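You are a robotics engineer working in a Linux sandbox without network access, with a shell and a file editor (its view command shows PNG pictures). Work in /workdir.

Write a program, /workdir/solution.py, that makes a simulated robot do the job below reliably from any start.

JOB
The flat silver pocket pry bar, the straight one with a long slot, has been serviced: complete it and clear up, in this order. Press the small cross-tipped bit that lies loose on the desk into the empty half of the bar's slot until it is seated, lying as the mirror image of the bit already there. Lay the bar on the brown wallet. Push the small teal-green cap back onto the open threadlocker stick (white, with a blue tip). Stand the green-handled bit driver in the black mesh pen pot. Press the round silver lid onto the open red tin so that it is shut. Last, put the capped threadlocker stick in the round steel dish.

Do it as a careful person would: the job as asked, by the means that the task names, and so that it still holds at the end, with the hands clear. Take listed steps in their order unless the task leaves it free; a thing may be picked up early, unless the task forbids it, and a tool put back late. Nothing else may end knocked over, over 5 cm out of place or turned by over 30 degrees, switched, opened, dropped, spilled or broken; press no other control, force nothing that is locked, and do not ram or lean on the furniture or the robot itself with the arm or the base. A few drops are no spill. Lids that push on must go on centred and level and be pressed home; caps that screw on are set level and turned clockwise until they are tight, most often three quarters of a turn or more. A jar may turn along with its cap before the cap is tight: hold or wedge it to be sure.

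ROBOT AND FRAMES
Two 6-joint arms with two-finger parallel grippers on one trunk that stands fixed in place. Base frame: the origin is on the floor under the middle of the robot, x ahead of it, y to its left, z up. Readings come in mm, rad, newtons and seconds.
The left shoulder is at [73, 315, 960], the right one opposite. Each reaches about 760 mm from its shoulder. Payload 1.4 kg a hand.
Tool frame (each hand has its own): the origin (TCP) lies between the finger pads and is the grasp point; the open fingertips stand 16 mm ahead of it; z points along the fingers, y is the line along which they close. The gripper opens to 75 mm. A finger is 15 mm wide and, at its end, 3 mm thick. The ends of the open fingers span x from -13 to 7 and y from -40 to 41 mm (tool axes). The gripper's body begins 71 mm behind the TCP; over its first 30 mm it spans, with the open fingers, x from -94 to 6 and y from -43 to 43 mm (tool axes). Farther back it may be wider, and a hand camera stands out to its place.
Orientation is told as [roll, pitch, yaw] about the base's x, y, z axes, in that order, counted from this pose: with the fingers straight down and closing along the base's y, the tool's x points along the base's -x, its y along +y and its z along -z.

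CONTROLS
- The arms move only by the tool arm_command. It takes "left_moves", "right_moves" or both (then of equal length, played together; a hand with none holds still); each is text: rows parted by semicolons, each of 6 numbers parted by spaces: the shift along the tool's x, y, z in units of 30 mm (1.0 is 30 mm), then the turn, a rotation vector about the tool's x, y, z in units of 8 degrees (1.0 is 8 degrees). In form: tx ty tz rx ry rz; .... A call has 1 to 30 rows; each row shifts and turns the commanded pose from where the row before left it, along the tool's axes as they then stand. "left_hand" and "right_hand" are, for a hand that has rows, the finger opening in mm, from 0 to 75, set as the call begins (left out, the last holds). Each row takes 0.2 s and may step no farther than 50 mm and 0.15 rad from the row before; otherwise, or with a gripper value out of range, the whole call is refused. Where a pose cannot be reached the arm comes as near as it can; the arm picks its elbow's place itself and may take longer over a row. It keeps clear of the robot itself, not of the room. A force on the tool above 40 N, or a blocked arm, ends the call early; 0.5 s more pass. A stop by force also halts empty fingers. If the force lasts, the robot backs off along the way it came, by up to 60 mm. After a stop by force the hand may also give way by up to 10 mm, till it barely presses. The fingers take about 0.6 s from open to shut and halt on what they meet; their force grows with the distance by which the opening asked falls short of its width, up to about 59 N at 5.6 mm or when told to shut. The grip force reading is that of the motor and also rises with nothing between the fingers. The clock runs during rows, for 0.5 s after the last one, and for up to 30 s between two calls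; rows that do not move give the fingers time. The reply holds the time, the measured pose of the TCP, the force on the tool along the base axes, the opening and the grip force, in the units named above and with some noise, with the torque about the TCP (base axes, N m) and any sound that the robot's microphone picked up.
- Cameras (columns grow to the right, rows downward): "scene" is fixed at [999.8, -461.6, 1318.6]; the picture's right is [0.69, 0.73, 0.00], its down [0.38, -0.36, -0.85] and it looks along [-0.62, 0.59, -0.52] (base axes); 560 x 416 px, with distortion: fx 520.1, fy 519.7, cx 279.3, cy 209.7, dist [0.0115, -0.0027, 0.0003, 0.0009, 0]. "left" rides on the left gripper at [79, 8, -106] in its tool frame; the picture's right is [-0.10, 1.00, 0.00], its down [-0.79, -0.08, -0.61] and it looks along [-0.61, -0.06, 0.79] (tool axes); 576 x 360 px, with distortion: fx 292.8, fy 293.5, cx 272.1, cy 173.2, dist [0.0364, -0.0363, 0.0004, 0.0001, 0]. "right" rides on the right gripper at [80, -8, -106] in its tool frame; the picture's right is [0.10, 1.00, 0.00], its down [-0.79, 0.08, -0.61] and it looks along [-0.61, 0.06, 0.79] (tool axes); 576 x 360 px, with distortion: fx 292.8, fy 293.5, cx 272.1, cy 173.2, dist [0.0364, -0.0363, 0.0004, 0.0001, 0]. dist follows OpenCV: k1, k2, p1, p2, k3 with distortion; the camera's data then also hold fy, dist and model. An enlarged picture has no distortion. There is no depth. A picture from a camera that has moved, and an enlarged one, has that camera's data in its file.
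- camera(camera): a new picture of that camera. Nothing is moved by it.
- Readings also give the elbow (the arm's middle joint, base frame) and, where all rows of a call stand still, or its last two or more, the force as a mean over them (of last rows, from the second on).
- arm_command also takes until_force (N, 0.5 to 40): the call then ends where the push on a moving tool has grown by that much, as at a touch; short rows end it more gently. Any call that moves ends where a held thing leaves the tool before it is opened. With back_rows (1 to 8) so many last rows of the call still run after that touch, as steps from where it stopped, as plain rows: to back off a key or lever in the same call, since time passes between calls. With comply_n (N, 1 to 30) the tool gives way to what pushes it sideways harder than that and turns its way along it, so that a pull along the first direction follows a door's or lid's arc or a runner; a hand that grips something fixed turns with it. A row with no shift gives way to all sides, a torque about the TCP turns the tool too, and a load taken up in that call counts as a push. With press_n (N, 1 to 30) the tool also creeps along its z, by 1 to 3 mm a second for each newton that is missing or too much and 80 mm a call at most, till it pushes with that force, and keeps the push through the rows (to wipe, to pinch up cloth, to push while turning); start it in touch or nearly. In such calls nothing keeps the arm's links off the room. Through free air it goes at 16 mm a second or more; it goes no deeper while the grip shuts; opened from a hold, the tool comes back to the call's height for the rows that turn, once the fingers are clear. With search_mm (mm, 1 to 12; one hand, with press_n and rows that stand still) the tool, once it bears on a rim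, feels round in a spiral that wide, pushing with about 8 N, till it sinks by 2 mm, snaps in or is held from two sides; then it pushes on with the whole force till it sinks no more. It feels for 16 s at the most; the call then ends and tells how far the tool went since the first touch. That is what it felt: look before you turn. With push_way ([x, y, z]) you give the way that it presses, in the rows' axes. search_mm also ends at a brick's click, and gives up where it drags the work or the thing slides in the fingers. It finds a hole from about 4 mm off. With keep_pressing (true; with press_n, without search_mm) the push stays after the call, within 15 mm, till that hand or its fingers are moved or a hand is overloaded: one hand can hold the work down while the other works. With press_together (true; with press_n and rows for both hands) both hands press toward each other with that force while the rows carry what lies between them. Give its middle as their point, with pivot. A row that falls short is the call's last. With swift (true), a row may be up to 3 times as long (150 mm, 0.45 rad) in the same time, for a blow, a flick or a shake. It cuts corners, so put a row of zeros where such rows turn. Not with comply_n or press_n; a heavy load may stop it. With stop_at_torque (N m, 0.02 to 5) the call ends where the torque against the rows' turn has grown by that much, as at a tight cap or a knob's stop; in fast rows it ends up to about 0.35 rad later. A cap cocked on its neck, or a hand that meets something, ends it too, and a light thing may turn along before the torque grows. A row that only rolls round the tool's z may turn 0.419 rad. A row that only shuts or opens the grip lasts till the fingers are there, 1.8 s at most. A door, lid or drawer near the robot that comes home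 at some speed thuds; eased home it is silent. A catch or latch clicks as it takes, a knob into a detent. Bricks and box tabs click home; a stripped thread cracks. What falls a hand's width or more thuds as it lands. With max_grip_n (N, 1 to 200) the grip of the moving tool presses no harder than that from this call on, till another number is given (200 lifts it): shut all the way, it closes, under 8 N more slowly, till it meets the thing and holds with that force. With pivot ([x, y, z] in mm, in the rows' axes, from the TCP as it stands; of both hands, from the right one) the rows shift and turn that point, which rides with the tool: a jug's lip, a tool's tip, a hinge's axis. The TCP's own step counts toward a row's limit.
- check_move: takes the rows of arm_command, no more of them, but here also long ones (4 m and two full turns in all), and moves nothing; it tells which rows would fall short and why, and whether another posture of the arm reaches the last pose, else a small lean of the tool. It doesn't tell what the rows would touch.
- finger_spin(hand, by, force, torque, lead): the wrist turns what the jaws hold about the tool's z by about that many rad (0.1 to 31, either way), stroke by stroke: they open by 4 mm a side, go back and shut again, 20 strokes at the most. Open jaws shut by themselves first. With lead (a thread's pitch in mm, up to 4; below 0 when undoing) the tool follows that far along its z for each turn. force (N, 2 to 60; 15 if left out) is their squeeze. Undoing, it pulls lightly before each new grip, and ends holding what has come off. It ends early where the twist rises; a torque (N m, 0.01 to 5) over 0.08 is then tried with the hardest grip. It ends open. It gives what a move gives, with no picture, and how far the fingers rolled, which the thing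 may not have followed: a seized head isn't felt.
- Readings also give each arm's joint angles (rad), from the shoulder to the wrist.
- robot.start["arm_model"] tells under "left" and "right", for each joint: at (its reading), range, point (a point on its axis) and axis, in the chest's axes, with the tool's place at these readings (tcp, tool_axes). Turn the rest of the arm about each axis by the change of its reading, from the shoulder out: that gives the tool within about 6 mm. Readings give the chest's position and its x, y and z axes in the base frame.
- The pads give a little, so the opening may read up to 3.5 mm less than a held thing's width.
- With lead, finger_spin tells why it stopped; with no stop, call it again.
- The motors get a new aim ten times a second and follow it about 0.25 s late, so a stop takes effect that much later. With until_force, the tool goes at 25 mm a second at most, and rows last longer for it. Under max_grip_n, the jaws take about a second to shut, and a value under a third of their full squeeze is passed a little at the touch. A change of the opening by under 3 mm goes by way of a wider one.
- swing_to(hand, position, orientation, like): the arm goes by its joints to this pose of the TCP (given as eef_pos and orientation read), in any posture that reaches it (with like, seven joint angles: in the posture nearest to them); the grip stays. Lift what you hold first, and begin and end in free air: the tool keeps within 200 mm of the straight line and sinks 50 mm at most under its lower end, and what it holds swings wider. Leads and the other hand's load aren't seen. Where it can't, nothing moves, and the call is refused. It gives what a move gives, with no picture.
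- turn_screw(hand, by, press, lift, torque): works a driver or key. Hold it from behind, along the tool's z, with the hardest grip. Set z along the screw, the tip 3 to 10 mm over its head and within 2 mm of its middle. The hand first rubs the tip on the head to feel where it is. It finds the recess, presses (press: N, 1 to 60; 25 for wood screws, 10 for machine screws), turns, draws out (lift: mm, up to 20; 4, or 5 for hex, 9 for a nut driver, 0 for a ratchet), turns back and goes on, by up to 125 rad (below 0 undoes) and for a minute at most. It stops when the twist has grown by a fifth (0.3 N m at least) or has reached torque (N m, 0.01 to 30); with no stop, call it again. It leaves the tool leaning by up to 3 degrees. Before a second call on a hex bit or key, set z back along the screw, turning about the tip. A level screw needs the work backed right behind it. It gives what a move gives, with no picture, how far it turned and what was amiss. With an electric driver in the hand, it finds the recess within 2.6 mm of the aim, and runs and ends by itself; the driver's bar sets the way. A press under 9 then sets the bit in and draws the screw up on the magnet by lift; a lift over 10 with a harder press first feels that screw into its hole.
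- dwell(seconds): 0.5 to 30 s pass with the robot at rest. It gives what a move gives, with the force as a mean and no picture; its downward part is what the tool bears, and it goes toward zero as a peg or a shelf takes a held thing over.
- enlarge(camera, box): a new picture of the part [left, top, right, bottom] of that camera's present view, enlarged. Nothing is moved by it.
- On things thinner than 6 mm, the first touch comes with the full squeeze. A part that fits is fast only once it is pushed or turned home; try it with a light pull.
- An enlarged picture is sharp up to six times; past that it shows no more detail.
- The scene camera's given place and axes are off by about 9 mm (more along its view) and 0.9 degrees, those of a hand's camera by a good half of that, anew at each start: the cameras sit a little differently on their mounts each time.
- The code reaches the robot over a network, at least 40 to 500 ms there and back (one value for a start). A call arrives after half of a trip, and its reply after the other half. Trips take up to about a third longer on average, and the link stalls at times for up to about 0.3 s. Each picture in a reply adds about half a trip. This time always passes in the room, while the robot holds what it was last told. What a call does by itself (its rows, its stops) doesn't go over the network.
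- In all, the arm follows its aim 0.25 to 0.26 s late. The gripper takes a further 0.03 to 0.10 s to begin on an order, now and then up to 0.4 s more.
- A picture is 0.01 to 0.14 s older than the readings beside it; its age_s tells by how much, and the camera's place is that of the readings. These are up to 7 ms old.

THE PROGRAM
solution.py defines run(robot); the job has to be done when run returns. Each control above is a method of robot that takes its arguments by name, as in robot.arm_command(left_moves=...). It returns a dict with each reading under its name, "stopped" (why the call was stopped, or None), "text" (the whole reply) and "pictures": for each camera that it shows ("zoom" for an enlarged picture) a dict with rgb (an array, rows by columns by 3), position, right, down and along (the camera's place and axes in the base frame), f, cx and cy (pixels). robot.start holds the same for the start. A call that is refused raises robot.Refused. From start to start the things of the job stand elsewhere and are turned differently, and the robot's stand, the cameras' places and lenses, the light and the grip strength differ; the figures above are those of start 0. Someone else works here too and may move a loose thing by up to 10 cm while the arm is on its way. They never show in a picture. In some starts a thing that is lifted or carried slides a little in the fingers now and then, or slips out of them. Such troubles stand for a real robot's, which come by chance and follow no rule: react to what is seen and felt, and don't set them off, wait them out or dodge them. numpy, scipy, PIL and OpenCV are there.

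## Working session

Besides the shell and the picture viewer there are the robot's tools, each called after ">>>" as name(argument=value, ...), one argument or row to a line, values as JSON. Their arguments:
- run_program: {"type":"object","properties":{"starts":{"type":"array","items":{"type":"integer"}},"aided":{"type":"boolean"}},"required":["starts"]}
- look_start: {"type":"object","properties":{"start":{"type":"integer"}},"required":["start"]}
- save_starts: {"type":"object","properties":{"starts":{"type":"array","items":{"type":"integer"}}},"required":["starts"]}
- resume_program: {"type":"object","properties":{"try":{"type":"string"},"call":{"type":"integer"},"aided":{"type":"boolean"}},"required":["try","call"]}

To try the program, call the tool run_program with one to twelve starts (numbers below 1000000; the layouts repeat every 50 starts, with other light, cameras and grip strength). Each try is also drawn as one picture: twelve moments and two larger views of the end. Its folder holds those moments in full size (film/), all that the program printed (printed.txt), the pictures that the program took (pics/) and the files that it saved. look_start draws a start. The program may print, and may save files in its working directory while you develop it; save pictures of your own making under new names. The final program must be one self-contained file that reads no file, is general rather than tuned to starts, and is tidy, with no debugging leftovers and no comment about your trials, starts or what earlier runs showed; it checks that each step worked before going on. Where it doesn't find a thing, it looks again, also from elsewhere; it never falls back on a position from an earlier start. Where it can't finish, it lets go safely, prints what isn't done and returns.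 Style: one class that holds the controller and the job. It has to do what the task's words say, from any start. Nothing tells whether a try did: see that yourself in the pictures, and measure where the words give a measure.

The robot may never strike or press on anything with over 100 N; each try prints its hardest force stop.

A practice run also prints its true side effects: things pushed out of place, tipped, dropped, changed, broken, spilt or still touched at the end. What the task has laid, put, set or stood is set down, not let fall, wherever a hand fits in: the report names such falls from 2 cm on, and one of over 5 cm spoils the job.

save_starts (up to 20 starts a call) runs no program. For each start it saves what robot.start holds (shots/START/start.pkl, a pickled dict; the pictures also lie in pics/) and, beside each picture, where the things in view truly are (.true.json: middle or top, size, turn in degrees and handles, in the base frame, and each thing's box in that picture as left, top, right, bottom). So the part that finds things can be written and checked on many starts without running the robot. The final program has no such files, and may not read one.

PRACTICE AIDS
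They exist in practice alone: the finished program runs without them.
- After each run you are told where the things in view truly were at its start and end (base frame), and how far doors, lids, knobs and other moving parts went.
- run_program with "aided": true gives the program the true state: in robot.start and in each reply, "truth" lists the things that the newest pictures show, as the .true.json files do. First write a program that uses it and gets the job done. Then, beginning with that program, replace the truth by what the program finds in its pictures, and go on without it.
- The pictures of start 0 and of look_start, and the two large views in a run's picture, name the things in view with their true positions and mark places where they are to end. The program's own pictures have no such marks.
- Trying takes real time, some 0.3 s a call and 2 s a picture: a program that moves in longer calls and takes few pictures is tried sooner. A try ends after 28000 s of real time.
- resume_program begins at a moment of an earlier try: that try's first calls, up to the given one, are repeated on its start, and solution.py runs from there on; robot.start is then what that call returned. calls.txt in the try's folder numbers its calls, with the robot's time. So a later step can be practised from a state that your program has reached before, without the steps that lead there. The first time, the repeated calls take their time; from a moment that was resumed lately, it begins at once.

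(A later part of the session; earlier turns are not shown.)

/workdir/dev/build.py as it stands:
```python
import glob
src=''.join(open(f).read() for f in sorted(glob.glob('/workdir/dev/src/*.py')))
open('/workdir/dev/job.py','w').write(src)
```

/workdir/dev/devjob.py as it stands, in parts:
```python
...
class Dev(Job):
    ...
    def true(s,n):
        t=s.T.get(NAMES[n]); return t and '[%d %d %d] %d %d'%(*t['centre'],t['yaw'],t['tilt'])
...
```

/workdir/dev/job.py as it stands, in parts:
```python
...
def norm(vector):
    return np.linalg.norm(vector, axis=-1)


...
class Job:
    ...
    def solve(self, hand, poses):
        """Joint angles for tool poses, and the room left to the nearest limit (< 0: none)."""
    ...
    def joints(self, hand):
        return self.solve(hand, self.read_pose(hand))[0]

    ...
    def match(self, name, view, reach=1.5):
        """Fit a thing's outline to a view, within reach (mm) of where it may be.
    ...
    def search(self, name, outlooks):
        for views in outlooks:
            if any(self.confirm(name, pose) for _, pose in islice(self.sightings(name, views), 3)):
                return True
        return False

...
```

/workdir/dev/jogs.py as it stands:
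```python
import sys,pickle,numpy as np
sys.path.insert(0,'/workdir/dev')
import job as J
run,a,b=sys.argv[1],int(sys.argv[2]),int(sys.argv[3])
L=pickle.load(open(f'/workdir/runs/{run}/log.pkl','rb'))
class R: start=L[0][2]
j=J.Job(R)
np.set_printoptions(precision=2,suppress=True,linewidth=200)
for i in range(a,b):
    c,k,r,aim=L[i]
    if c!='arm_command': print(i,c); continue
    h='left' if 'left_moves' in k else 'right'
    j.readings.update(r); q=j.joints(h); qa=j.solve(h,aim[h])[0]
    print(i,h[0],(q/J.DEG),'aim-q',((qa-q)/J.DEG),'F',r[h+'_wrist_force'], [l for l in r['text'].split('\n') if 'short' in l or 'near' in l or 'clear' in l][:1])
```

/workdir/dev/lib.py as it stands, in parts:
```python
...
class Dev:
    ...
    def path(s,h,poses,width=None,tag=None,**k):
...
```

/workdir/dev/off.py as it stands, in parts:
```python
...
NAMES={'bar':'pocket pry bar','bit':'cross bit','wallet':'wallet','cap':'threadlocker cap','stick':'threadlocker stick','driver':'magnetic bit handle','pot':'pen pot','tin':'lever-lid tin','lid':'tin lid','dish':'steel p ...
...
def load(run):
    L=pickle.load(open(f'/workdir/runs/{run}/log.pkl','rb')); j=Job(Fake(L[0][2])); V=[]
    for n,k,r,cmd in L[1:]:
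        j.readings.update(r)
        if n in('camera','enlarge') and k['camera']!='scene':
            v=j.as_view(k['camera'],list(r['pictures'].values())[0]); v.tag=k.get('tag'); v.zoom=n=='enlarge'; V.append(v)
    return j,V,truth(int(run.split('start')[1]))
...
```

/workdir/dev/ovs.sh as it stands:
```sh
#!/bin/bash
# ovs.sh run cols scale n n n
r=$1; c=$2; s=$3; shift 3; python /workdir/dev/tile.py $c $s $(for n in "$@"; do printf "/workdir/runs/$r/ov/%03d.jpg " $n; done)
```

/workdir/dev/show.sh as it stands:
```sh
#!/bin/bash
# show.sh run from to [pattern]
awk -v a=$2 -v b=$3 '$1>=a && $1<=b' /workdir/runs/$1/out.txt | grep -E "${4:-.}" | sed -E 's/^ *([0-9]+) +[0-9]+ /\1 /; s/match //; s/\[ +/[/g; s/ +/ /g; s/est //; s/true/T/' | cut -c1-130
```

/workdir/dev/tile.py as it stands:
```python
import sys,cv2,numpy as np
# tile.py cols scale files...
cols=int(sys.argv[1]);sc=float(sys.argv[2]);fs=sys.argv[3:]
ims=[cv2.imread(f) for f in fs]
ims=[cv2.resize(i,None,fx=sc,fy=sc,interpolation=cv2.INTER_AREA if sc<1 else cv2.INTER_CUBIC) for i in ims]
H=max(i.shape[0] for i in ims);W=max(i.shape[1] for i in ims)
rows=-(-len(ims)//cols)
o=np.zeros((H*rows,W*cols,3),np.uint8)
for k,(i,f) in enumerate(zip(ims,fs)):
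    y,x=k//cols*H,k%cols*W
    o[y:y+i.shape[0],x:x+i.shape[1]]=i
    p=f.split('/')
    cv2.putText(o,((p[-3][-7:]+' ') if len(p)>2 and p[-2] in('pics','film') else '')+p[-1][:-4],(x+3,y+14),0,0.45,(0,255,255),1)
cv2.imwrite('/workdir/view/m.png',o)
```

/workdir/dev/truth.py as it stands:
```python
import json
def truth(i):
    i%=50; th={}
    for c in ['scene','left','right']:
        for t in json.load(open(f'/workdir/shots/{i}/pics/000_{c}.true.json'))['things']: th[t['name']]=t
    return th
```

```bash
cd /workdir && cat > dev/fric.py <<'E'
import sys,pickle,numpy as np,glob,os
sys.path.insert(0,'/workdir/dev')
import job as J
np.set_printoptions(precision=2,suppress=True,linewidth=200)
for f in sorted(glob.glob('/workdir/runs/01[3-9]*/log.pkl')+glob.glob('/workdir/runs/0[2-9]*/log.pkl')):
    L=pickle.load(open(f,'rb'))
    if L[0] is None or L[0][3] is not None: continue
    class R: start=L[0][2]
    j=J.Job(R); lag={h:[[] for _ in range(6)] for h in J.HANDS}; stuck={h:[[] for _ in range(6)] for h in J.HANDS}
    for i in range(1,len(L)):
        c,k,r,aim=L[i]
        if c!='arm_command': continue
        h='left' if 'left_moves' in k else 'right'
        q0=j.joints(h); j.readings.update(r); q=j.joints(h); qa=j.solve(h,aim[h])[0]
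        n=k[h+'_moves'].count(';')+1
        for m in range(6):
            d=(q-q0)[m]/J.DEG
            if n>5 and n<30 and abs(d)>4: lag[h][m].append((qa-q)[m]/J.DEG*np.sign(d))
            if abs(d)<0.1: stuck[h][m].append(abs(qa-q)[m]/J.DEG)
    for h in J.HANDS:
        if len(lag[h][0])>4: print(f.split('/')[-2][:12].ljust(12),h[0],'lag',np.array([np.median(x) if x else np.nan for x in lag[h]]),'sd',np.array([np.std(x) if x else np.nan for x in lag[h]]),'stuck90',np.array([np.percentile(x,90) if x else np.nan for x in stuck[h]]))
E
python dev/fric.py
```

```text
013_start1   r lag [0.22 0.58 0.28 0.02 0.36 0.28] sd [0.12 0.42 0.48 0.18 0.01 0.2 ] stuck90 [0.21 0.14  nan 0.05 0.32 0.12]
013_start10  r lag [0.21 0.71 0.38 0.5  0.32 0.36] sd [0.07 0.2  0.44 0.51 0.21 0.12] stuck90 [0.12 0.62 0.81  nan  nan 0.14]
013_start12  r lag [0.27 0.77 0.03 0.31 0.46 0.23] sd [0.25 0.7  1.35 0.58 0.23 0.32] stuck90 [0.15 0.16 0.53 0.59 0.13 0.25]
013_start13  r lag [0.06 0.66 0.27 0.53 0.36 0.39] sd [0.12 0.3  0.71 0.26 0.1  0.18] stuck90 [0.06 0.59 0.66 0.53 0.25 0.12]
013_start14  r lag [0.14 0.77 0.28 0.16 0.41 0.24] sd [0.16 0.16 0.35 0.32 0.27 0.19] stuck90 [0.12 0.77  nan  nan 0.02 0.25]
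013_start17  r lag [0.28 0.62 0.21 0.12 0.43 0.21] sd [0.07 0.19 0.15 0.11 0.21 0.08] stuck90 [0.07 0.4  0.06 0.36 0.43 0.32]
013_start19  r lag [0.21 0.66 0.54 0.15 0.52 0.42] sd [0.14 0.3  0.56 0.3  0.16 0.15] stuck90 [0.1 nan nan nan nan nan]
013_start25  r lag [0.17 0.72 0.38 0.31 0.35 0.35] sd [0.08 0.23 0.33 0.15 0.11 0.15] stuck90 [0.17  nan  nan  nan  nan 0.14]
013_start30  r lag [0.16 0.66 0.41 0.2  0.39 0.45] sd [0.18 0.19 0.14 0.21 0.25 0.14] stuck90 [0.07  nan  nan  nan  nan 0.3 ]
013_start34  r lag [0.21 0.57 0.24 0.41 0.37 0.41] sd [0.06 0.26 0.39 0.12 0.06 0.11] stuck90 [0.29  nan  nan 0.38 0.2  0.3 ]
013_start36  r lag [ 0.2   0.65  0.48 -0.02  0.45  0.18] sd [0.07 0.16 0.12 0.11 0.11 0.16] stuck90 [0.12 0.63  nan 0.11 0.47 0.15]
013_start8   r lag [0.26 0.47 0.41 0.17 0.56 0.42] sd [0.12 0.32 0.69 0.57 0.2  0.13] stuck90 [0.17  nan  nan  nan 0.12 0.34]
014_start3   l lag [0.19 0.49 0.33 0.17 0.4  0.21] sd [0.2  0.28 0.51 0.36 0.25 0.22] stuck90 [0.08 0.46 0.31 0.71 0.42 0.12]
014_start3   r lag [0.21 0.56 0.41 0.07 0.28 0.37] sd [0.1  0.42 0.79 0.44 0.18 0.17] stuck90 [0.13 0.23 0.49 0.27 0.27 0.18]
014_start5   l lag [0.21 0.64 0.26 0.18 0.43 0.17] sd [0.16 0.28 0.49 0.2  0.12 0.17] stuck90 [0.09 0.78 0.62 1.51 0.79 0.1 ]
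014_start5   r lag [0.2  0.72 0.24 0.38 0.5  0.25] sd [0.23 0.58 0.82 0.5  0.28 0.28] stuck90 [0.13 0.42 0.39 1.04 0.21 0.16]
015_start12  l lag [0.23 0.51 0.23 0.25 0.35 0.38] sd [0.28 0.43 0.73 0.4  0.11 0.29] stuck90 [0.06 0.8   nan 0.16 0.22 0.1 ]
015_start12  r lag [ 0.21  0.47 -0.05  0.53  0.27  0.19] sd [0.2  0.39 0.74 0.53 0.18 0.23] stuck90 [0.16 0.04 0.6  0.03 0.36 0.07]
015_start5   l lag [0.32 0.5  0.45 0.22 0.51 0.21] sd [0.21 0.34 0.4  0.32 0.35 0.27] stuck90 [0.12 1.12 0.67 0.88 0.45 0.25]
015_start5   r lag [0.25 0.73 0.21 0.29 0.28 0.33] sd [0.21 0.45 0.53 0.53 0.13 0.22] stuck90 [0.09 0.33 0.1  0.27 0.11 0.22]
017_start0   l lag [0.14 0.76 0.48 0.21 0.42 0.29] sd [0.06 0.25 0.29 0.3  0.21 0.13] stuck90 [0.12 0.97 0.34 0.35 0.42 0.24]
017_start0   r lag [0.17 0.58 0.07 0.25 0.39 0.31] sd [0.08 0.25 0.26 0.24 0.06 0.08] stuck90 [0.1  0.09 0.24 0.09 0.33 0.31]
017_start12  l lag [0.2  0.38 0.1  0.13 0.33 0.47] sd [0.55 0.77 1.37 0.89 1.14 0.58] stuck90 [0.66 0.91 2.2  0.96 0.68 0.93]
017_start12  r lag [0.21 0.55 0.21 0.31 0.28 0.25] sd [0.19 0.59 0.94 0.56 0.14 0.22] stuck90 [0.09 0.7  0.54 0.78 0.25 0.13]
017_start14  l lag [0.23 0.62 0.39 0.15 0.43 0.29] sd [0.1  0.43 0.5  0.37 0.15 0.15] stuck90 [0.09 0.5  0.36 0.17 0.34 0.31]
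017_start14  r lag [0.14 0.85 0.49 0.59 0.51 0.14] sd [0.15 0.44 0.76 0.27 0.18 0.16] stuck90 [0.16  nan  nan  nan  nan 0.17]
017_start2   l lag [0.25 0.34 0.41 0.28 0.05 0.32] sd [0.25 0.35 0.66 0.52 0.06 0.22] stuck90 [0.2  0.51 0.15 0.09 0.06 0.18]
017_start2   r lag [0.15 0.76 0.48 0.44 0.37 0.43] sd [0.14 0.24 0.37 0.31 0.1  0.09] stuck90 [0.14  nan 0.49 0.06 0.34  nan]
017_start6   l lag [0.21 0.76 0.39 0.23 0.47 0.28] sd [0.13 0.23 0.19 0.2  0.08 0.12] stuck90 [0.2  0.26 0.15 0.41 0.31 0.2 ]
017_start6   r lag [ 0.22  0.65  0.64 -0.04  0.5   0.35] sd [0.1  0.24 0.56 0.7  0.13 0.15] stuck90 [0.2   nan  nan  nan 0.03 0.1 ]
017_start8   l lag [0.18 0.69 0.28 0.14 0.31 0.33] sd [0.16 0.24 0.38 0.29 0.26 0.14] stuck90 [0.1  0.16 0.1  0.29 0.19 0.28]
017_start8   r lag [0.18 0.72 0.78 0.4  0.41 0.4 ] sd [0.11 0.55 1.29 0.7  0.18 0.08] stuck90 [0.09  nan  nan  nan 0.27 0.39]
```

```bash
cd /workdir && python - <<'E'
import pickle
L=pickle.load(open('/workdir/runs/017_start12/log.pkl','rb'))
for i,(c,k,r,a) in enumerate(L):
    if c=='swing_to' or r.get('stopped'):
        print(i,c,{x:(y if len(str(y))<150 else '...') for x,y in k.items()}); print(r['text'][:700]); print()
E
python dev/jogs.py 017_start12 196 216 | cut -c1-130
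```

```text
200 arm_command {'right_moves': '...'}
clock: 276.0
left_eef_pos: [358.5, 502.0, 953.7]
left_orientation: [0.161, -0.152, -0.264]
left_wrist_force: [-0.4, -0.6, -0.1]
left_torque: [0.01, -0.05, 0.03]
left_width: 36.4
left_grasp_force: 0.1
left_joint angles: [-0.506, 0.255, 0.0, 1.639, 1.028, 1.583, -0.759]
left_elbow: [135.1, 338.8, 1214.4]
right_eef_pos: [474.7, -96.1, 913.8]
right_orientation: [0.274, 0.201, -1.361]
right_wrist_force: [-1.7, -0.8, 0.8]
right_torque: [0.02, 0.0, 0.01]
right_width: 0.0
right_grasp_force: 43.3
right_joint angles: [0.304, 0.468, 0.0, 1.595, 0.784, 1.405, 1.717]
right_elbow: [193.7, -254.5, 1196.9]
right joints allow a turn about the tool's z of: [0.175, -3.84]
chest position: [-0.2, -0.3, 960.1]
ch

201 swing_to {'hand': 'right', 'position': [474.7, -96.1, 913.8], 'orientation': [0.274, 0.201, -1.361], 'like': [0.304, 0.468, 0.0, 1.595, 0.784, 1.405, 1.717]}
clock: 276.8
left_eef_pos: [358.5, 502.1, 953.7]
left_orientation: [0.162, -0.152, -0.263]
left_wrist_force: [0.9, -0.6, 0.7]
left_torque: [0.01, 0.0, 0.02]
left_width: 36.4
left_grasp_force: 0.0
left_joint angles: [-0.506, 0.255, 0.0, 1.639, 1.028, 1.583, -0.759]
left_elbow: [138.5, 340.0, 1217.0]
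right_eef_pos: [474.9, -96.4, 914.1]
right_orientation: [0.274, 0.201, -1.361]
right_wrist_force: [1.8, 0.3, 1.1]
right_torque: [-0.01, 0.0, -0.02]
right_width: 0.0
right_grasp_force: 43.2
right_joint angles: [0.304, 0.466, 0.0, 1.595, 0.784, 1.405, 1.717]
right_elbow: [190.7, -258.9, 1197.8]
chest position: [-0.1, -0.3, 960.1]
chest axes: [[1.0, 0.0, 0.0], [0.0, 1.0, 0.0], [0.0, 0.0, 1.0]]

196 r [17.41 44.14 92.15 41.64 80.16 98.36] aim-q [ 0.07  0.06 -0.06  0.22  0.16 -0.05] F [2.9, 0.6, 0.1] []
197 enlarge
198 r [17.49 44.14 92.17 41.8  80.25 98.41] aim-q [-0.01  0.06 -0.06 -0.    0.07 -0.09] F [3.8, 1.3, 0.3] []
199 r [17.44 42.65 91.61 44.44 80.4  98.43] aim-q [-0.01 -0.87 -0.66  0.14 -0.16 -0.03] F [-0.6, -0.5, -3.0] []
200 r [17.45 26.85 91.35 44.79 80.46 98.45] aim-q [-0.01 -3.15  0.28 -0.42 -0.06 -0.  ] F [-1.7, -0.8, 0.8] []
201 swing_to
202 r [17.36 26.   91.33 44.98 80.39 98.4 ] aim-q [ 0.05 -0.9  -0.04 -0.18  0.06  0.02] F [2.5, -0.3, -1.3] []
203 r [33.51 46.7  50.82 77.94 93.57 49.4 ] aim-q [ 0.16  1.1  -1.19  0.54  0.36 -0.42] F [-6.3, -3.1, -2.1] []
204 camera
205 r [ 31.45  44.33  55.56  75.79  86.33 -42.5 ] aim-q [-0.31 -1.07  0.79 -0.4  -0.25 -0.53] F [5.6, 4.3, 1.8] []
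206 camera
207 r [33.9  39.87 63.25 76.53 89.91  3.41] aim-q [ 0.14 -0.76  0.08  0.18  0.42  0.29] F [6.0, 3.5, 1.0] []
208 enlarge
209 r [34.   39.87 63.26 76.64 90.13  3.51] aim-q [ 0.04 -0.78  0.1   0.01  0.19  0.19] F [3.3, 1.3, 0.3] []
210 r [ 10.53  26.04 118.14  24.84  61.83 114.72] aim-q [-0.01 -0.84  0.51 -0.59 -0.21  0.65] F [1.6, 0.3, -1.5] []
211 enlarge
212 r [ 10.37  30.39 120.28  18.01  62.08 115.24] aim-q [-0.21  0.83  0.12 -0.21  0.1  -0.14] F [0.2, -0.4, 3.1] []
213 enlarge
214 r [ 10.4   34.92 121.37  12.38  61.85 114.68] aim-q [-0.01  0.69 -0.05  0.07 -0.22 -0.  ] F [0.9, 1.2, 2.3] []
215 enlarge
```

```bash
cd /workdir && dev/show.sh 017_start14 36 112 | cut -c1-120 | head -90
```

```text
39 settle 5 from [0.8 -0.1 -10.8] to [0.7 -0.2 0.3] [0.1 -0.1 -0.4]
40 [-1.8 0.6 -1.2] F [4.9, -2.1, 0.4]
41 [-1.9 0.4 -1.6] F [3.6, -0.2, 3.9]
41 descend True
43 l f1331 bit sc0.77 q0.84 sh0.94 su2 [409.2 217.1 763.2] 135 0 T [416 218 763] -45 0
44 TAKE bit width 5.9 [5.7 2.1 16.3]
47 l f1216 bit sc0.65 q0.70 sh0.43 su1 [495.2 326.1 796. ] 132 3 T [501 326 798] -47 0
47 l f1216 bit sc0.65 q0.71 sh0.41 su0 [495.3 325.7 795. ] 133 0 T [501 326 798] -47 0
48 l f585 bar sc0.77 q0.92 sh0.44 su4 [479.2 343.7 763.5] -47 0 T [486 345 764] -47 0
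49 settle 1 from [0.3 2.3 -18.3] to [0.5 -0.2 1.2] [-0.2 -0.2 0.3]
50 l f1423 bit sc0.78 q0.59 sh0.44 su1 [495. 326.9 777.2] 133 0 T [502 328 777] -47 3
51 l f540 bar sc0.80 q0.92 sh0.40 su1 [479.3 343.6 763.5] -47 0 T [486 345 764] -47 0
53 settle 2 from [1.2 -0.4 1.1] to [-0. 0.4 1.1] [0. 0.3 -0.2]
54 l f1423 bit sc0.82 q0.63 sh0.43 su0 [495.5 326.4 777.8] 133 0 T [503 328 778] -47 3
55 l f551 bar sc0.77 q0.94 sh0.40 su1 [479.3 343.6 763.5] -47 0 T [486 345 764] -47 0
63 settle 8 from [-0.2 0.1 -3.3] to [-1.3 -0.4 -0.1] [0. 0.9 -0. ]
64 l f1423 bit sc0.75 q0.70 sh0.44 su0 [496.9 326.9 774.5] 133 1 T [504 328 775] -47 4
65 l f540 bar sc0.82 q0.94 sh0.39 su0 [479.3 343.6 763.5] -47 0 T [486 345 764] -47 0
70 settle 5 from [-1.4 -0.7 -0.3] to [0.3 -0.1 -0.5] [0.3 0.4 1.1]
71 l f1423 bit sc0.81 q0.63 sh0.44 su0 [495.4 326.7 775.1] 132 0 T [502 328 775] -48 3
72 l f540 bar sc0.81 q0.92 sh0.40 su0 [479.4 343.5 763.5] -47 0 T [486 345 764] -47 0
72 RELEASE bit [23.2 -0.1 12. ]
76 l f1111 bit sc0.57 q0.59 sh0.90 su1 [495.8 326.1 768.8] 133 3 T [502 328 770] -47 1
76 l f1111 bit sc0.58 q0.60 sh0.90 su1 [496.1 326. 768.7] 133 3 T [502 328 770] -47 1
76 l f1111 bit sc0.54 q0.35 sh0.74 su6 [482. 334.1 768.8] -49 0 T [502 328 770] -47 1
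79 settle 1 from [0.6 -1.1 -6.4] to [-0. -0.4 0.2] [0. 0.1 0.1]
80 [0.4 1.6 0.9] F [2.2, 0.0, 2.4]
81 SOUND snap
81 [1.8 1.5 -1.5] F [1.6, 0.1, 1.5]
82 [2.1 1.9 -1.8] F [2.2, 0.7, 1.1]
82 descend True
84 l f1257 bit sc0.49 q0.31 sh0.93 su2 [494.5 326.6 767.7] 129 4 T [502 328 767] -47 36
84 l f1257 bit sc0.53 q0.31 sh0.94 su1 [493.6 327.6 768.6] 130 3 T [502 328 767] -47 36
84 l f1257 bit sc0.49 q0.41 sh0.73 su6 [481. 332.1 768.8] -49 3 T [502 328 767] -47 36
84 SETBACK Setback('the bit lies the other way round')
85 PLAN bit left tilt 10 [-11. 0. 16.] 0.5s 
88 l f1467 bit sc0.42 q0.44 sh0.95 su10 [480.8 333.1 768.8] -49 3 T [502 328 767] -47 36
88 l f1467 bit sc0.43 q0.41 sh0.95 su3 [480.2 338. 768.8] -49 3 T [502 328 767] -47 36
88 l f1467 bit sc0.50 q0.34 sh0.79 su4 [491. 326.7 768.8] 136 3 T [502 328 767] -47 36
89 settle 1 from [-0.6 4.9 -27.8] to [1.1 0.9 0.5] [0.1 -0.2 0.2]
90 l f1425 bit sc0.42 q0.46 sh0.94 su0 [480.8 333.1 768.8] -49 3 T [502 328 767] -47 36
90 l f1425 bit sc0.43 q0.44 sh0.68 su9 [474. 342.8 768.8] -50 3 T [502 328 767] -47 36
90 l f1425 bit sc0.48 q0.32 sh0.78 su4 [492.5 332.2 768.8] 127 3 T [502 328 767] -47 36
93 settle 3 from [1. 0.6 -9.9] to [-0.1 -0.2 -0.2] [-0.3 -0.1 -0.2]
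94 [-0.2 0.7 0.7] F [0.3, 1.1, 1.1]
95 [-0.5 1.1 0.5] F [3.0, 1.5, 3.8]
95 descend True
97 l f1270 bit sc0.43 q0.37 sh0.94 su7 [480.8 333. 768.8] -49 3 T [503 328 767] -47 36
97 l f1270 bit sc0.46 q0.44 sh0.74 su8 [474. 341.8 768.8] -52 3 T [503 328 767] -47 36
97 l f1270 bit sc0.47 q0.34 sh0.73 su4 [493.3 330.3 768.8] 127 3 T [503 328 767] -47 36
98 TAKE bit width 0 [-2.8 0.1 18.3]
99 SETBACK Setback('the bit was not caught')
106 l f1724 bit sc0.52 q0.48 sh0.94 su1 [639. 538.4 763.2] 165 0 T [504 328 767] -47 36
106 l f1724 bit sc0.52 q0.48 sh0.94 su1 [638.7 538.6 763.2] 165 0 T [504 328 767] -47 36
106 l f1724 bit sc0.56 q0.43 sh0.93 su1 [639.9 535.3 763.2] -13 0 T [504 328 767] -47 36
106 PLAN bit left tilt 40 [0. -0. 17.] 0.2s 
109 l f1365 bit sc0.30 q0.31 sh0.91 su1 [639.7 539.1 763.2] 166 0 T [504 328 767] -47 36
109 l f1365 bit sc0.36 q0.30 sh0.91 su0 [638.9 539.2 763.2] 165 0 T [504 328 767] -47 36
109 l f1365 bit sc0.42 q0.33 sh0.89 su0 [642.8 538.2 763.2] -14 0 T [504 328 767] -47 36
109 SETBACK Setback('the bit is not where it was')
```

```bash
cd /workdir && dev/ovs.sh 017_start14 3 0.9 71 72 76 84 88 106
```

```text
(no output)
```

View /workdir/view/m.png

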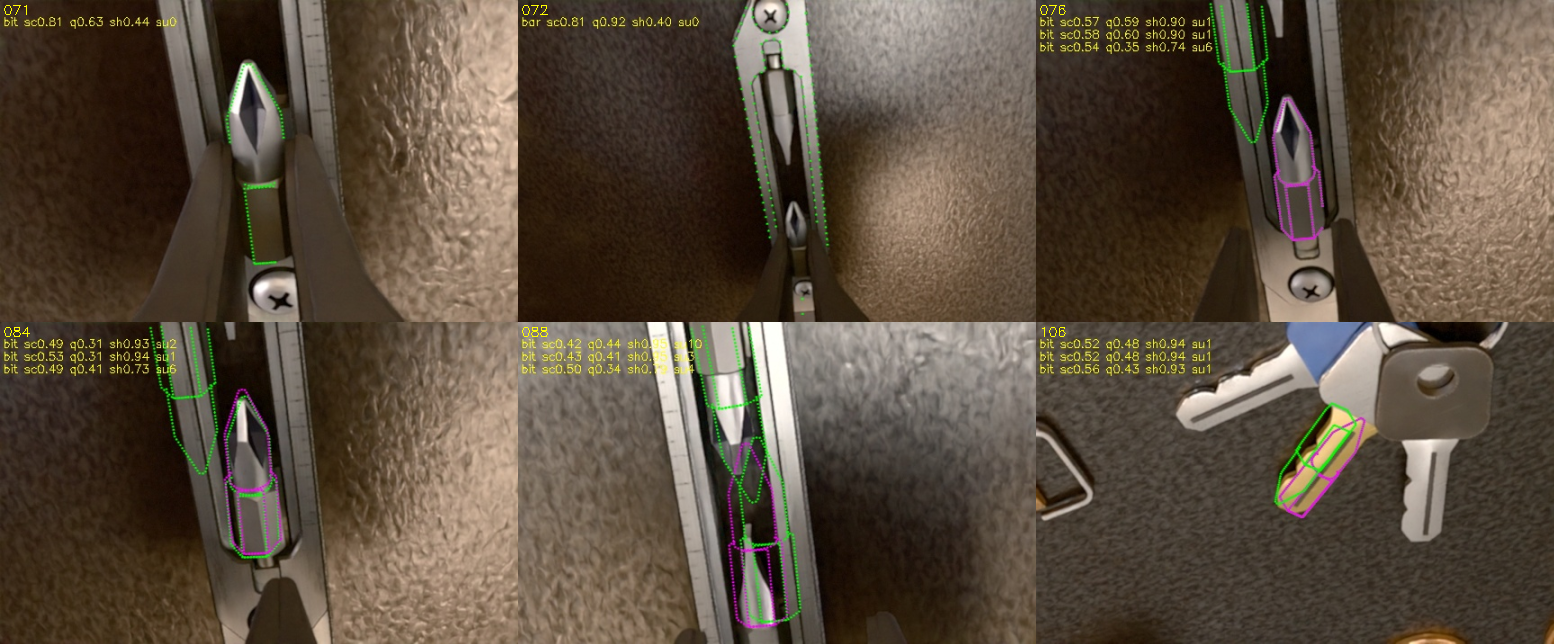

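```bash
cd /workdir && python - <<'E'
import json,glob,collections,numpy as np
C=collections.defaultdict(list)
for s in range(40):
    seen={}
    for f in glob.glob(f'shots/{s}/pics/*.true.json'):
        d=json.load(open(f)); d=d if isinstance(d,list) else d.get('things',d)
        for t in d: seen[t['name']]=t
    for n,t in seen.items(): C[n].append(t)
for n,l in C.items():
    c=np.array([t['centre'] for t in l]); print(n.ljust(24),len(l),l[0].get('size'),c.min(0),c.max(0))
E
cat dev/t8.py
```

```text
pocket pry bar           40 [156.0, 18.0, 7.0] [409. 200. 764.] [618. 460. 764.]
wallet                   40 [110.0, 92.0, 18.0] [450.  35. 769.] [671. 312. 769.]
threadlocker stick       40 [20.0, 20.0, 68.0] [ 385. -178.  794.] [628.  95. 794.]
magnetic bit handle      40 [122.0, 26.0, 23.0] [ 232. -249.  771.] [533.  65. 771.]
pen pot                  40 [80.0, 80.0, 98.0] [ 339. -386.  809.] [ 786. -106.  809.]
lever-lid tin            40 [75.0, 73.0, 58.0] [258. -44. 789.] [515. 211. 789.]
steel parts dish         40 [150.0, 146.0, 42.0] [ 543. -157.  781.] [761. 145. 781.]
vernier calliper         19 [164.0, 47.0, 3.0] [ 53. 491. 763.] [189. 693. 763.]
calliper slide           12 None [ 28. 614. 764.] [164. 734. 764.]
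pry bar cover plate      40 [132.0, 18.0, 2.0] [401. 212. 768.] [618. 468. 768.]
flat bit                 34 [25.0, 7.0, 6.0] [401. 211. 766.] [618. 468. 766.]
polishing cloth          12 None [318. 821. 761.] [424. 892. 761.]
cross bit                40 [25.0, 7.0, 6.0] [338. 120. 763.] [523. 332. 763.]
bunch of keys            24 [70.0, 64.0, 7.0] [594. 509. 763.] [700. 615. 763.]
kitchen scale            12 [170.0, 220.0, 18.0] [ 37. 844. 769.] [173. 964. 769.]
tin lid                  35 [70.0, 68.0, 7.0] [240.  71. 764.] [370. 280. 764.]
socket-end screw         23 [7.0, 7.0, 9.0] [367. 292. 767.] [464. 427. 767.]
notch screw              21 [7.0, 7.0, 9.0] [385. 274. 767.] [510. 410. 767.]
threadlocker cap         38 [21.0, 20.0, 24.0] [ 356. -156.  772.] [686.  13. 772.]
left cross screw         4 [8.0, 8.0, 11.0] [ 526. -364.  777.] [ 576. -264.  777.]
right cross screw        3 [8.0, 8.0, 11.0] [ 529. -388.  777.] [ 579. -288.  777.]
screw test block         4 [110.0, 50.0, 20.0] [ 530. -400.  770.] [ 580. -300.  770.]
marker pen               2 [135.0, 20.0, 18.0] [ 590. -500.  769.] [ 640. -450.  769.]
tip-end screw            20 [7.0, 7.0, 9.0] [442. 221. 767.] [568. 347. 767.]
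wristwatch               10 [235.0, 40.0, 10.0] [743. 368. 765.] [813. 474. 765.]
left slotted screw       2 [8.0, 8.0, 11.0] [ 581. -412.  777.] [ 581. -312.  777.]
right slotted screw      1 [8.0, 8.0, 11.0] [ 584. -336.  777.] [ 584. -336.  777.]
pencil                   1 [172.0, 8.0, 8.0] [ 630. -535.  764.] [ 630. -535.  764.]
coin                     1 [24.0, 24.0, 2.0] [686. 622. 761.] [686. 622. 761.]
from off import *
import time
from v4 import prep
j,V,T=prep('013_start1'); j.readings.update(pickle.load(open('/workdir/runs/013_start1/log.pkl','rb'))[0][2])
NAMES['capped stick']=NAMES['stick']
for s in map(int,sys.argv[1:]) if sys.argv[1:] else range(40):
    T=truth(s); out=[]; j.anchor={}
    for n in NAMES:
        if NAMES[n] in T and n!='capped stick': j.believe(n,true_pose(T,n))
    t=time.time()
    for n in GRIPS:
        if n=='capped stick': j.believe(n,j.pose('stick')); j.forget('stick')
        if n not in j.anchor: continue
        try:
            t1=time.time(); h,g,v=j.plan(n); z=g[:3,2]; out.append('%s:%s %.0f%s'%(n[:3],h[0],np.arccos(min(1,-z[2]))/DEG,'' if v is None else ' VIA%s%d(%.0fs)'%((v-j.pose(n))[:2,3].round(),wrap(heading(v[:3,0])-heading(j.pose(n)[:3,0]))/DEG,time.time()-t1)))
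        except Setback as e: out.append(n[:3]+':NONE')
        j.forget(n)
    print(s,*out,'%.1fs'%(time.time()-t),flush=True)
```

```bash
cd /workdir/dev && cat off.py | head -30; cat > t9.py <<'E'
from off import *
for s in range(40):
    T=truth(s); o=[]
    for n in('bar','bit','wallet','cap','stick','driver','pot','tin','lid','dish'):
        if NAMES[n] in T: t=T[NAMES[n]]; o.append('%d,%d'%tuple(t['centre'][:2])+(('/%d'%t['yaw']) if n in('bar','bit','driver') else ''))
        else: o.append('-')
    print(s,*o)
E
python t9.py
```

```text
"""offline helpers"""
import sys; sys.path.insert(0,'/workdir/dev')
import build, pickle, numpy as np, cv2
import job; from job import *
from truth import truth
np.set_printoptions(precision=2,suppress=True,linewidth=200)
NAMES={'bar':'pocket pry bar','bit':'cross bit','wallet':'wallet','cap':'threadlocker cap','stick':'threadlocker stick','driver':'magnetic bit handle','pot':'pen pot','tin':'lever-lid tin','lid':'tin lid','dish':'steel parts dish'}
class Fake:
    def __init__(s,start): s.start=start
def true_pose(T,n):
    t=T[NAMES[n]]; return frame([*t['centre'][:2],DESK],spin(Z*(t['yaw']+(180 if n=='bit' else 0))*DEG))
def load(run):
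    L=pickle.load(open(f'/workdir/runs/{run}/log.pkl','rb')); j=Job(Fake(L[0][2])); V=[]
    for n,k,r,cmd in L[1:]:
        j.readings.update(r)
        if n in('camera','enlarge') and k['camera']!='scene':
            v=j.as_view(k['camera'],list(r['pictures'].values())[0]); v.tag=k.get('tag'); v.zoom=n=='enlarge'; V.append(v)
    return j,V,truth(int(run.split('start')[1]))
def draw(j,v,names,state=None,im=None,col=(0,255,0),up=1):
    state=j.state if state is None else state
    if im is None: im=cv2.resize(v.rgb[:,:,::-1].copy(),None,fx=up,fy=up,interpolation=cv2.INTER_CUBIC)
    for n in names:
        p,d,s=j.outline(n,v,state)
        if len(p):
            u=project(v,carry(inverse(j.eye(v,state))@j.pose(n,state,v),p))
            for a in (u+0.5)*up-0.5: cv2.circle(im,(int(a[0]*16),int(a[1]*16)),10,col,-1,cv2.LINE_AA,4)
    return im
def tile(ims,cols,path='/workdir/view/m.png',sc=1):
    H=max(i.shape[0] for i in ims);W=max(i.shape[1] for i in ims); o=np.zeros((H*-(-len(ims)//cols),W*cols,3),np.uint8)
    for k,i in enumerate(ims): o[k//cols*H:k//cols*H+i.shape[0],k%cols*W:k%cols*W+i.shape[1]]=i
0 530,460/-47 459,332/-45 559,301 - 561,-23 425,-75/25 684,-133 384,211 276,177 691,145
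1 475,263/-47 404,136/-45 540,106 567,-140 498,-127 530,-249/123 764,-274 437,3 346,106 761,-1
2 618,250/-92 477,210/-90 487,106 397,-100 393,24 232,65/-80 339,-214 352,125 320,230 609,-93
3 482,340/-47 411,213/-45 536,168 573,-63 562,-121 466,-68/-24 718,-148 357,12 346,177 664,42
4 541,400/-47 470,272/-45 564,233 632,-4 571,12 423,-30/-159 751,-151 468,83 - 705,110
5 412,341/-47 341,214/-45 491,156 503,-62 431,-137 370,-69/139 606,-231 309,84 276,177 591,24
6 601,300/-92 461,260/-90 524,115 - 402,-15 258,53/-68 441,-260 378,83 370,280 543,-81
7 616,200/-92 476,160/-90 531,51 396,-150 410,-95 291,-55/-21 457,-246 304,75 370,180 632,-136
8 494,282/-47 423,154/-45 535,121 585,-122 429,7 516,-202/71 786,-260 325,-13 346,106 721,40
9 460,248/-47 390,121/-45 610,153 552,-155 470,-36 434,-178/160 602,-230 380,-25 311,71 711,-25
10 424,353/-47 352,225/-45 451,185 515,-51 479,18 366,-61/110 698,-117 392,61 276,177 633,69
11 453,383/-47 383,255/-45 618,293 545,-21 540,-114 338,-49/136 578,-220 401,28 240,141 670,42
12 514,373/-47 443,245/-45 670,312 606,-30 520,-7 458,-91/59 738,-210 484,93 311,141 670,57
13 557,416/-47 486,289/-45 579,231 649,13 612,-27 501,7/59 673,-215 435,107 311,141 760,100
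14 486,345/-47 416,218/-45 565,199 578,-58 389,-8 494,-40/-163 665,-252 401,97 276,106 639,47
15 460,319/-47 389,191/-45 525,161 552,-85 571,-129 432,-119/177 677,-250 363,9 311,141 706,93
16 502,361/-47 431,233/-45 671,302 594,-42 452,-39 495,-137/-116 585,-197 480,49 - 699,59
17 484,342/-47 413,215/-45 642,274 576,-61 501,6 531,-148/-17 699,-177 373,1 276,106 676,55
18 409,338/-47 338,211/-45 474,181 501,-65 459,-107 382,-93/139 694,-210 353,74 276,177 614,105
19 475,263/-47 404,136/-45 564,122 567,-140 466,-158 396,-59/-106 646,-206 284,24 346,106 732,23
20 499,286/-47 427,158/-45 619,159 590,-117 395,-118 459,-78/-66 665,-316 448,71 346,106 704,11
21 483,342/-47 412,214/-45 523,173 574,-62 400,9 441,-155/158 654,-199 402,103 276,106 687,84
22 577,200/-92 436,160/-90 548,35 356,-150 385,-100 262,-79/-87 408,-259 258,94 370,180 602,-157
23 458,387/-47 387,260/-45 465,220 550,-16 460,49 533,-103/-135 607,-154 356,93 - 668,105
24 518,376/-47 447,249/-45 583,219 610,-27 490,95 519,-190/7 649,-226 427,41 311,141 723,98
25 527,385/-47 456,258/-45 541,207 619,-18 512,11 447,-73/-123 554,-121 386,51 - 735,61
26 459,247/-47 388,120/-45 524,90 551,-156 535,-92 434,-160/135 643,-386 418,-15 311,71 715,-47
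27 535,322/-47 463,194/-45 550,129 626,-81 461,-124 530,-157/75 650,-204 414,4 311,71 750,1
28 465,324/-47 395,197/-45 530,167 557,-79 515,22 471,-103/-53 617,-249 400,8 311,141 614,62
29 470,257/-47 399,130/-45 532,90 561,-146 529,-178 482,-136/-156 634,-273 412,-44 346,106 683,16
30 498,286/-47 427,158/-45 563,129 590,-117 542,-48 461,-124/58 680,-325 373,-28 346,106 725,13
31 431,289/-47 359,161/-45 524,120 522,-115 538,-151 469,-214/122 575,-276 355,27 276,106 639,-21
32 506,293/-47 434,165/-45 583,175 597,-110 396,-31 446,-137/105 629,-304 505,4 346,106 731,-51
33 428,357/-47 357,230/-45 450,186 520,-46 462,-34 429,-128/-72 677,-106 362,-16 276,177 599,74
34 595,383/-47 523,255/-45 612,218 686,-21 598,-70 525,-71/-38 715,-173 508,78 346,106 742,120
35 469,257/-47 397,129/-45 563,106 560,-147 488,-151 453,-182/-45 611,-228 501,-22 346,106 700,-11
36 524,383/-47 453,255/-45 624,252 615,-21 496,-102 392,-106/-54 642,-191 430,59 - 680,87
37 554,412/-47 482,284/-45 573,248 645,8 571,-33 448,8/-15 717,-144 515,83 311,141 692,102
38 552,339/-47 480,211/-45 657,220 643,-64 628,-107 490,-124/59 700,-194 455,22 346,106 692,35
39 485,351/-47 414,223/-45 531,190 576,-53 554,-108 471,-168/106 654,-172 453,44 346,106 718,32
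```

```bash
cd /workdir && cat > dev/merits.py <<'E'
import re,glob,sys,collections,numpy as np
M=collections.defaultdict(list)
for pat in sys.argv[1:]:
  for f in sorted(glob.glob(f'/workdir/runs/{pat}*/out.txt')):
    seen=set(); held=None; over=False
    for l in open(f):
        if 'SETBACK' in l: held=None
        m=re.search(r'TAKE (.*) width',l)
        if m: held=m[1]
        if 'RELEASE' in l: held=None
        m=re.match(r' *(\d+) +\d+ match . f(\d+) (.*) sc([\d.-]+) q([\d.]+) sh([\d.]+) su(\d+) est \[(.*?)\] (-?\d+) (\d+) true \[(.*?)\] (-?\d+)',l)
        if not m or (m[1],m[3]) in seen: continue
        seen.add((m[1],m[3])); e=np.array(m[8].split(),float); t=np.array(m[11].split(),float)
        if np.linalg.norm(e-t)>22: continue
        n=m[3]; kind='held' if held==n else ('home' if held else ('up' if t[2]>766.5 and n=='bit' else 'free'))
        M[n,kind].append(float(m[4])+float(m[5]))
for k in sorted(M): print(k,len(M[k]),np.percentile(M[k],[0,5,25,50,90]).round(2))
E
python dev/merits.py 014 015 016 017
```

```text
('bar', 'free') 27 [1.03 1.07 1.29 1.58 1.73]
('bar', 'held') 4 [1.43 1.43 1.44 1.46 1.53]
('bar', 'home') 31 [1.23 1.4  1.72 1.78 1.82]
('bit', 'free') 34 [0.88 1.1  1.27 1.45 1.61]
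('bit', 'held') 32 [0.5  0.68 1.3  1.38 1.58]
('bit', 'up') 13 [0.74 0.78 0.8  0.88 1.24]
('cap', 'free') 19 [1.51 1.52 1.62 1.76 1.87]
('cap', 'held') 20 [1.46 1.51 1.56 1.67 1.79]
('capped stick', 'free') 10 [1.33 1.36 1.46 1.57 1.73]
('capped stick', 'held') 1 [1.63 1.63 1.63 1.63 1.63]
('dish', 'home') 1 [1.19 1.19 1.19 1.19 1.19]
('driver', 'free') 30 [0.8  1.03 1.08 1.19 1.38]
('driver', 'held') 5 [1.06 1.08 1.14 1.36 1.51]
('lid', 'free') 26 [0.68 1.4  1.55 1.74 1.9 ]
('lid', 'held') 12 [1.36 1.45 1.57 1.6  1.66]
('pot', 'free') 5 [1.23 1.24 1.26 1.29 1.35]
('pot', 'home') 2 [1.2  1.2  1.22 1.25 1.28]
('stick', 'home') 20 [1.51 1.57 1.61 1.66 1.69]
('tin', 'home') 12 [1.23 1.26 1.32 1.42 1.53]
('wallet', 'home') 4 [0.77 0.87 1.29 1.46 1.48]
```

```bash
cd /workdir && grep -h "match . f[0-9]* driver" runs/017_start12/out.txt | cut -c1-110 | head -20; grep -H "match . f[0-9]* wallet" runs/01[4-7]*/out.txt | cut -c1-130;  grep -H "match . f[0-9]* bar" runs/017_start6/out.txt | cut -c1-130 | head -8
```

```text
170   231 match r f580 driver sc0.49 q0.31 sh0.86 su6 est [449.8 -87.9 771.5] 59 0 true [458 -91 771] 59 0
170   231 match r f580 driver sc0.50 q0.40 sh0.86 su5 est [449.3 -89.1 771.5] 59 0 true [458 -91 771] 59 0
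172   233 match r f580 driver sc0.63 q0.47 sh0.85 su3 est [449.2 -89.  771.5] 59 0 true [458 -91 771] 59 0
172   233 match r f580 driver sc0.62 q0.44 sh0.85 su2 est [449.5 -88.5 771.5] 59 0 true [458 -91 771] 59 0
174   236 match r f551 driver sc0.57 q0.56 sh0.83 su3 est [449.1 -88.9 771.5] 59 0 true [458 -91 771] 59 0
174   236 match r f551 driver sc0.57 q0.55 sh0.83 su2 est [448.7 -88.8 771.5] 59 0 true [458 -91 771] 59 0
178   242 match r f516 driver sc0.56 q0.50 sh0.66 su2 est [430.  -61.9 805.1] 104 1 true [438 -65 803] 104 1
178   242 match r f516 driver sc0.56 q0.47 sh0.67 su1 est [430.  -62.4 805.5] 104 2 true [438 -65 803] 104 1
189   262 match r f557 driver sc0.61 q0.46 sh0.46 su2 est [429.5 -54.6 771.5] 103 0 true [438 -62 771] 103 0
189   262 match r f557 driver sc0.62 q0.45 sh0.46 su2 est [429.5 -54.5 771.5] 103 0 true [438 -62 771] 103 0
191   265 match r f570 driver sc0.60 q0.44 sh0.51 su7 est [429.  -54.1 771.5] 103 0 true [438 -62 771] 103 0
191   265 match r f570 driver sc0.60 q0.61 sh0.46 su6 est [427.  -52.8 771.5] 103 0 true [438 -62 771] 103 0
193   267 match r f570 driver sc0.62 q0.59 sh0.54 su4 est [427.1 -52.9 771.5] 103 0 true [438 -62 771] 103 0
193   267 match r f570 driver sc0.64 q0.49 sh0.58 su0 est [428.  -54.5 771.5] 103 0 true [438 -62 771] 103 0
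195   269 match r f478 driver sc0.66 q0.58 sh0.53 su2 est [427.2 -53.3 771.5] 103 0 true [438 -62 771] 103 0
195   269 match r f478 driver sc0.67 q0.59 sh0.53 su0 est [427.2 -53.9 771.5] 103 0 true [438 -62 771] 103 0
197   271 match r f485 driver sc0.62 q0.46 sh0.53 su6 est [427.3 -53.6 771.5] 103 0 true [438 -62 771] 103 0
197   271 match r f485 driver sc0.63 q0.45 sh0.54 su1 est [427.7 -54.3 771.5] 103 0 true [438 -62 771] 103 0
208   290 match r f642 driver sc0.69 q0.59 sh0.90 su1 est [412.8 -62.7 771.5] 82 0 true [422 -70 771] 82 120
208   290 match r f642 driver sc0.69 q0.58 sh0.90 su1 est [412.4 -64.2 771.5] 82 0 true [422 -70 771] 82 120
runs/014_start3/out.txt:124   224 match l f499 wallet sc0.30 q0.47 sh0.74 su35 est [531.1 165.3 769. ] 47 0 true [536 168 769] -13
runs/014_start3/out.txt:124   224 match l f499 wallet sc0.75 q0.52 sh0.76 su13 est [538.5 159.8 769. ] 48 0 true [536 168 769] -13
runs/014_start5/out.txt: 92   137 match l f526 wallet sc0.79 q0.70 sh0.54 su25 est [479.9 156.8 769. ] 43 0 true [491 156 769] 43 
runs/015_start5/out.txt: 90   135 match l f516 wallet sc0.80 q0.67 sh0.58 su21 est [478.5 153.4 769. ] 43 0 true [491 156 769] 43 
runs/017_start12/out.txt: 97   136 match l f591 wallet sc0.81 q0.65 sh0.71 su5 est [660.9 311.6 769. ] 141 0 true [670 312 769] -3
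runs/017_start6/out.txt: 27    59 match l f1113 bar sc0.69 q0.66 sh0.74 su10 est [578.5 292.2 763.5] 88 0 true [601 300 764] -92 0
runs/017_start6/out.txt: 49    98 match l f640 bar sc0.22 q0.38 sh0.35 su11 est [579.4 290.2 763.5] 89 0 true [601 300 764] -92 0
runs/017_start6/out.txt: 49    98 match l f640 bar sc0.58 q0.81 sh0.44 su9 est [591.1 291.  763.5] 88 0 true [601 300 764] -92 0
runs/017_start6/out.txt: 49    98 match l f640 bar sc0.51 q0.90 sh0.37 su6 est [591.3 302.  763.5] -92 0 true [601 300 764] -92 0
```

```bash
cd /workdir && python dev/tile.py 3 0.9 runs/017_start12/ov/{170,172,208,097}.jpg runs/017_start6/ov/{027,049}.jpg
```

```text
(no output)
```

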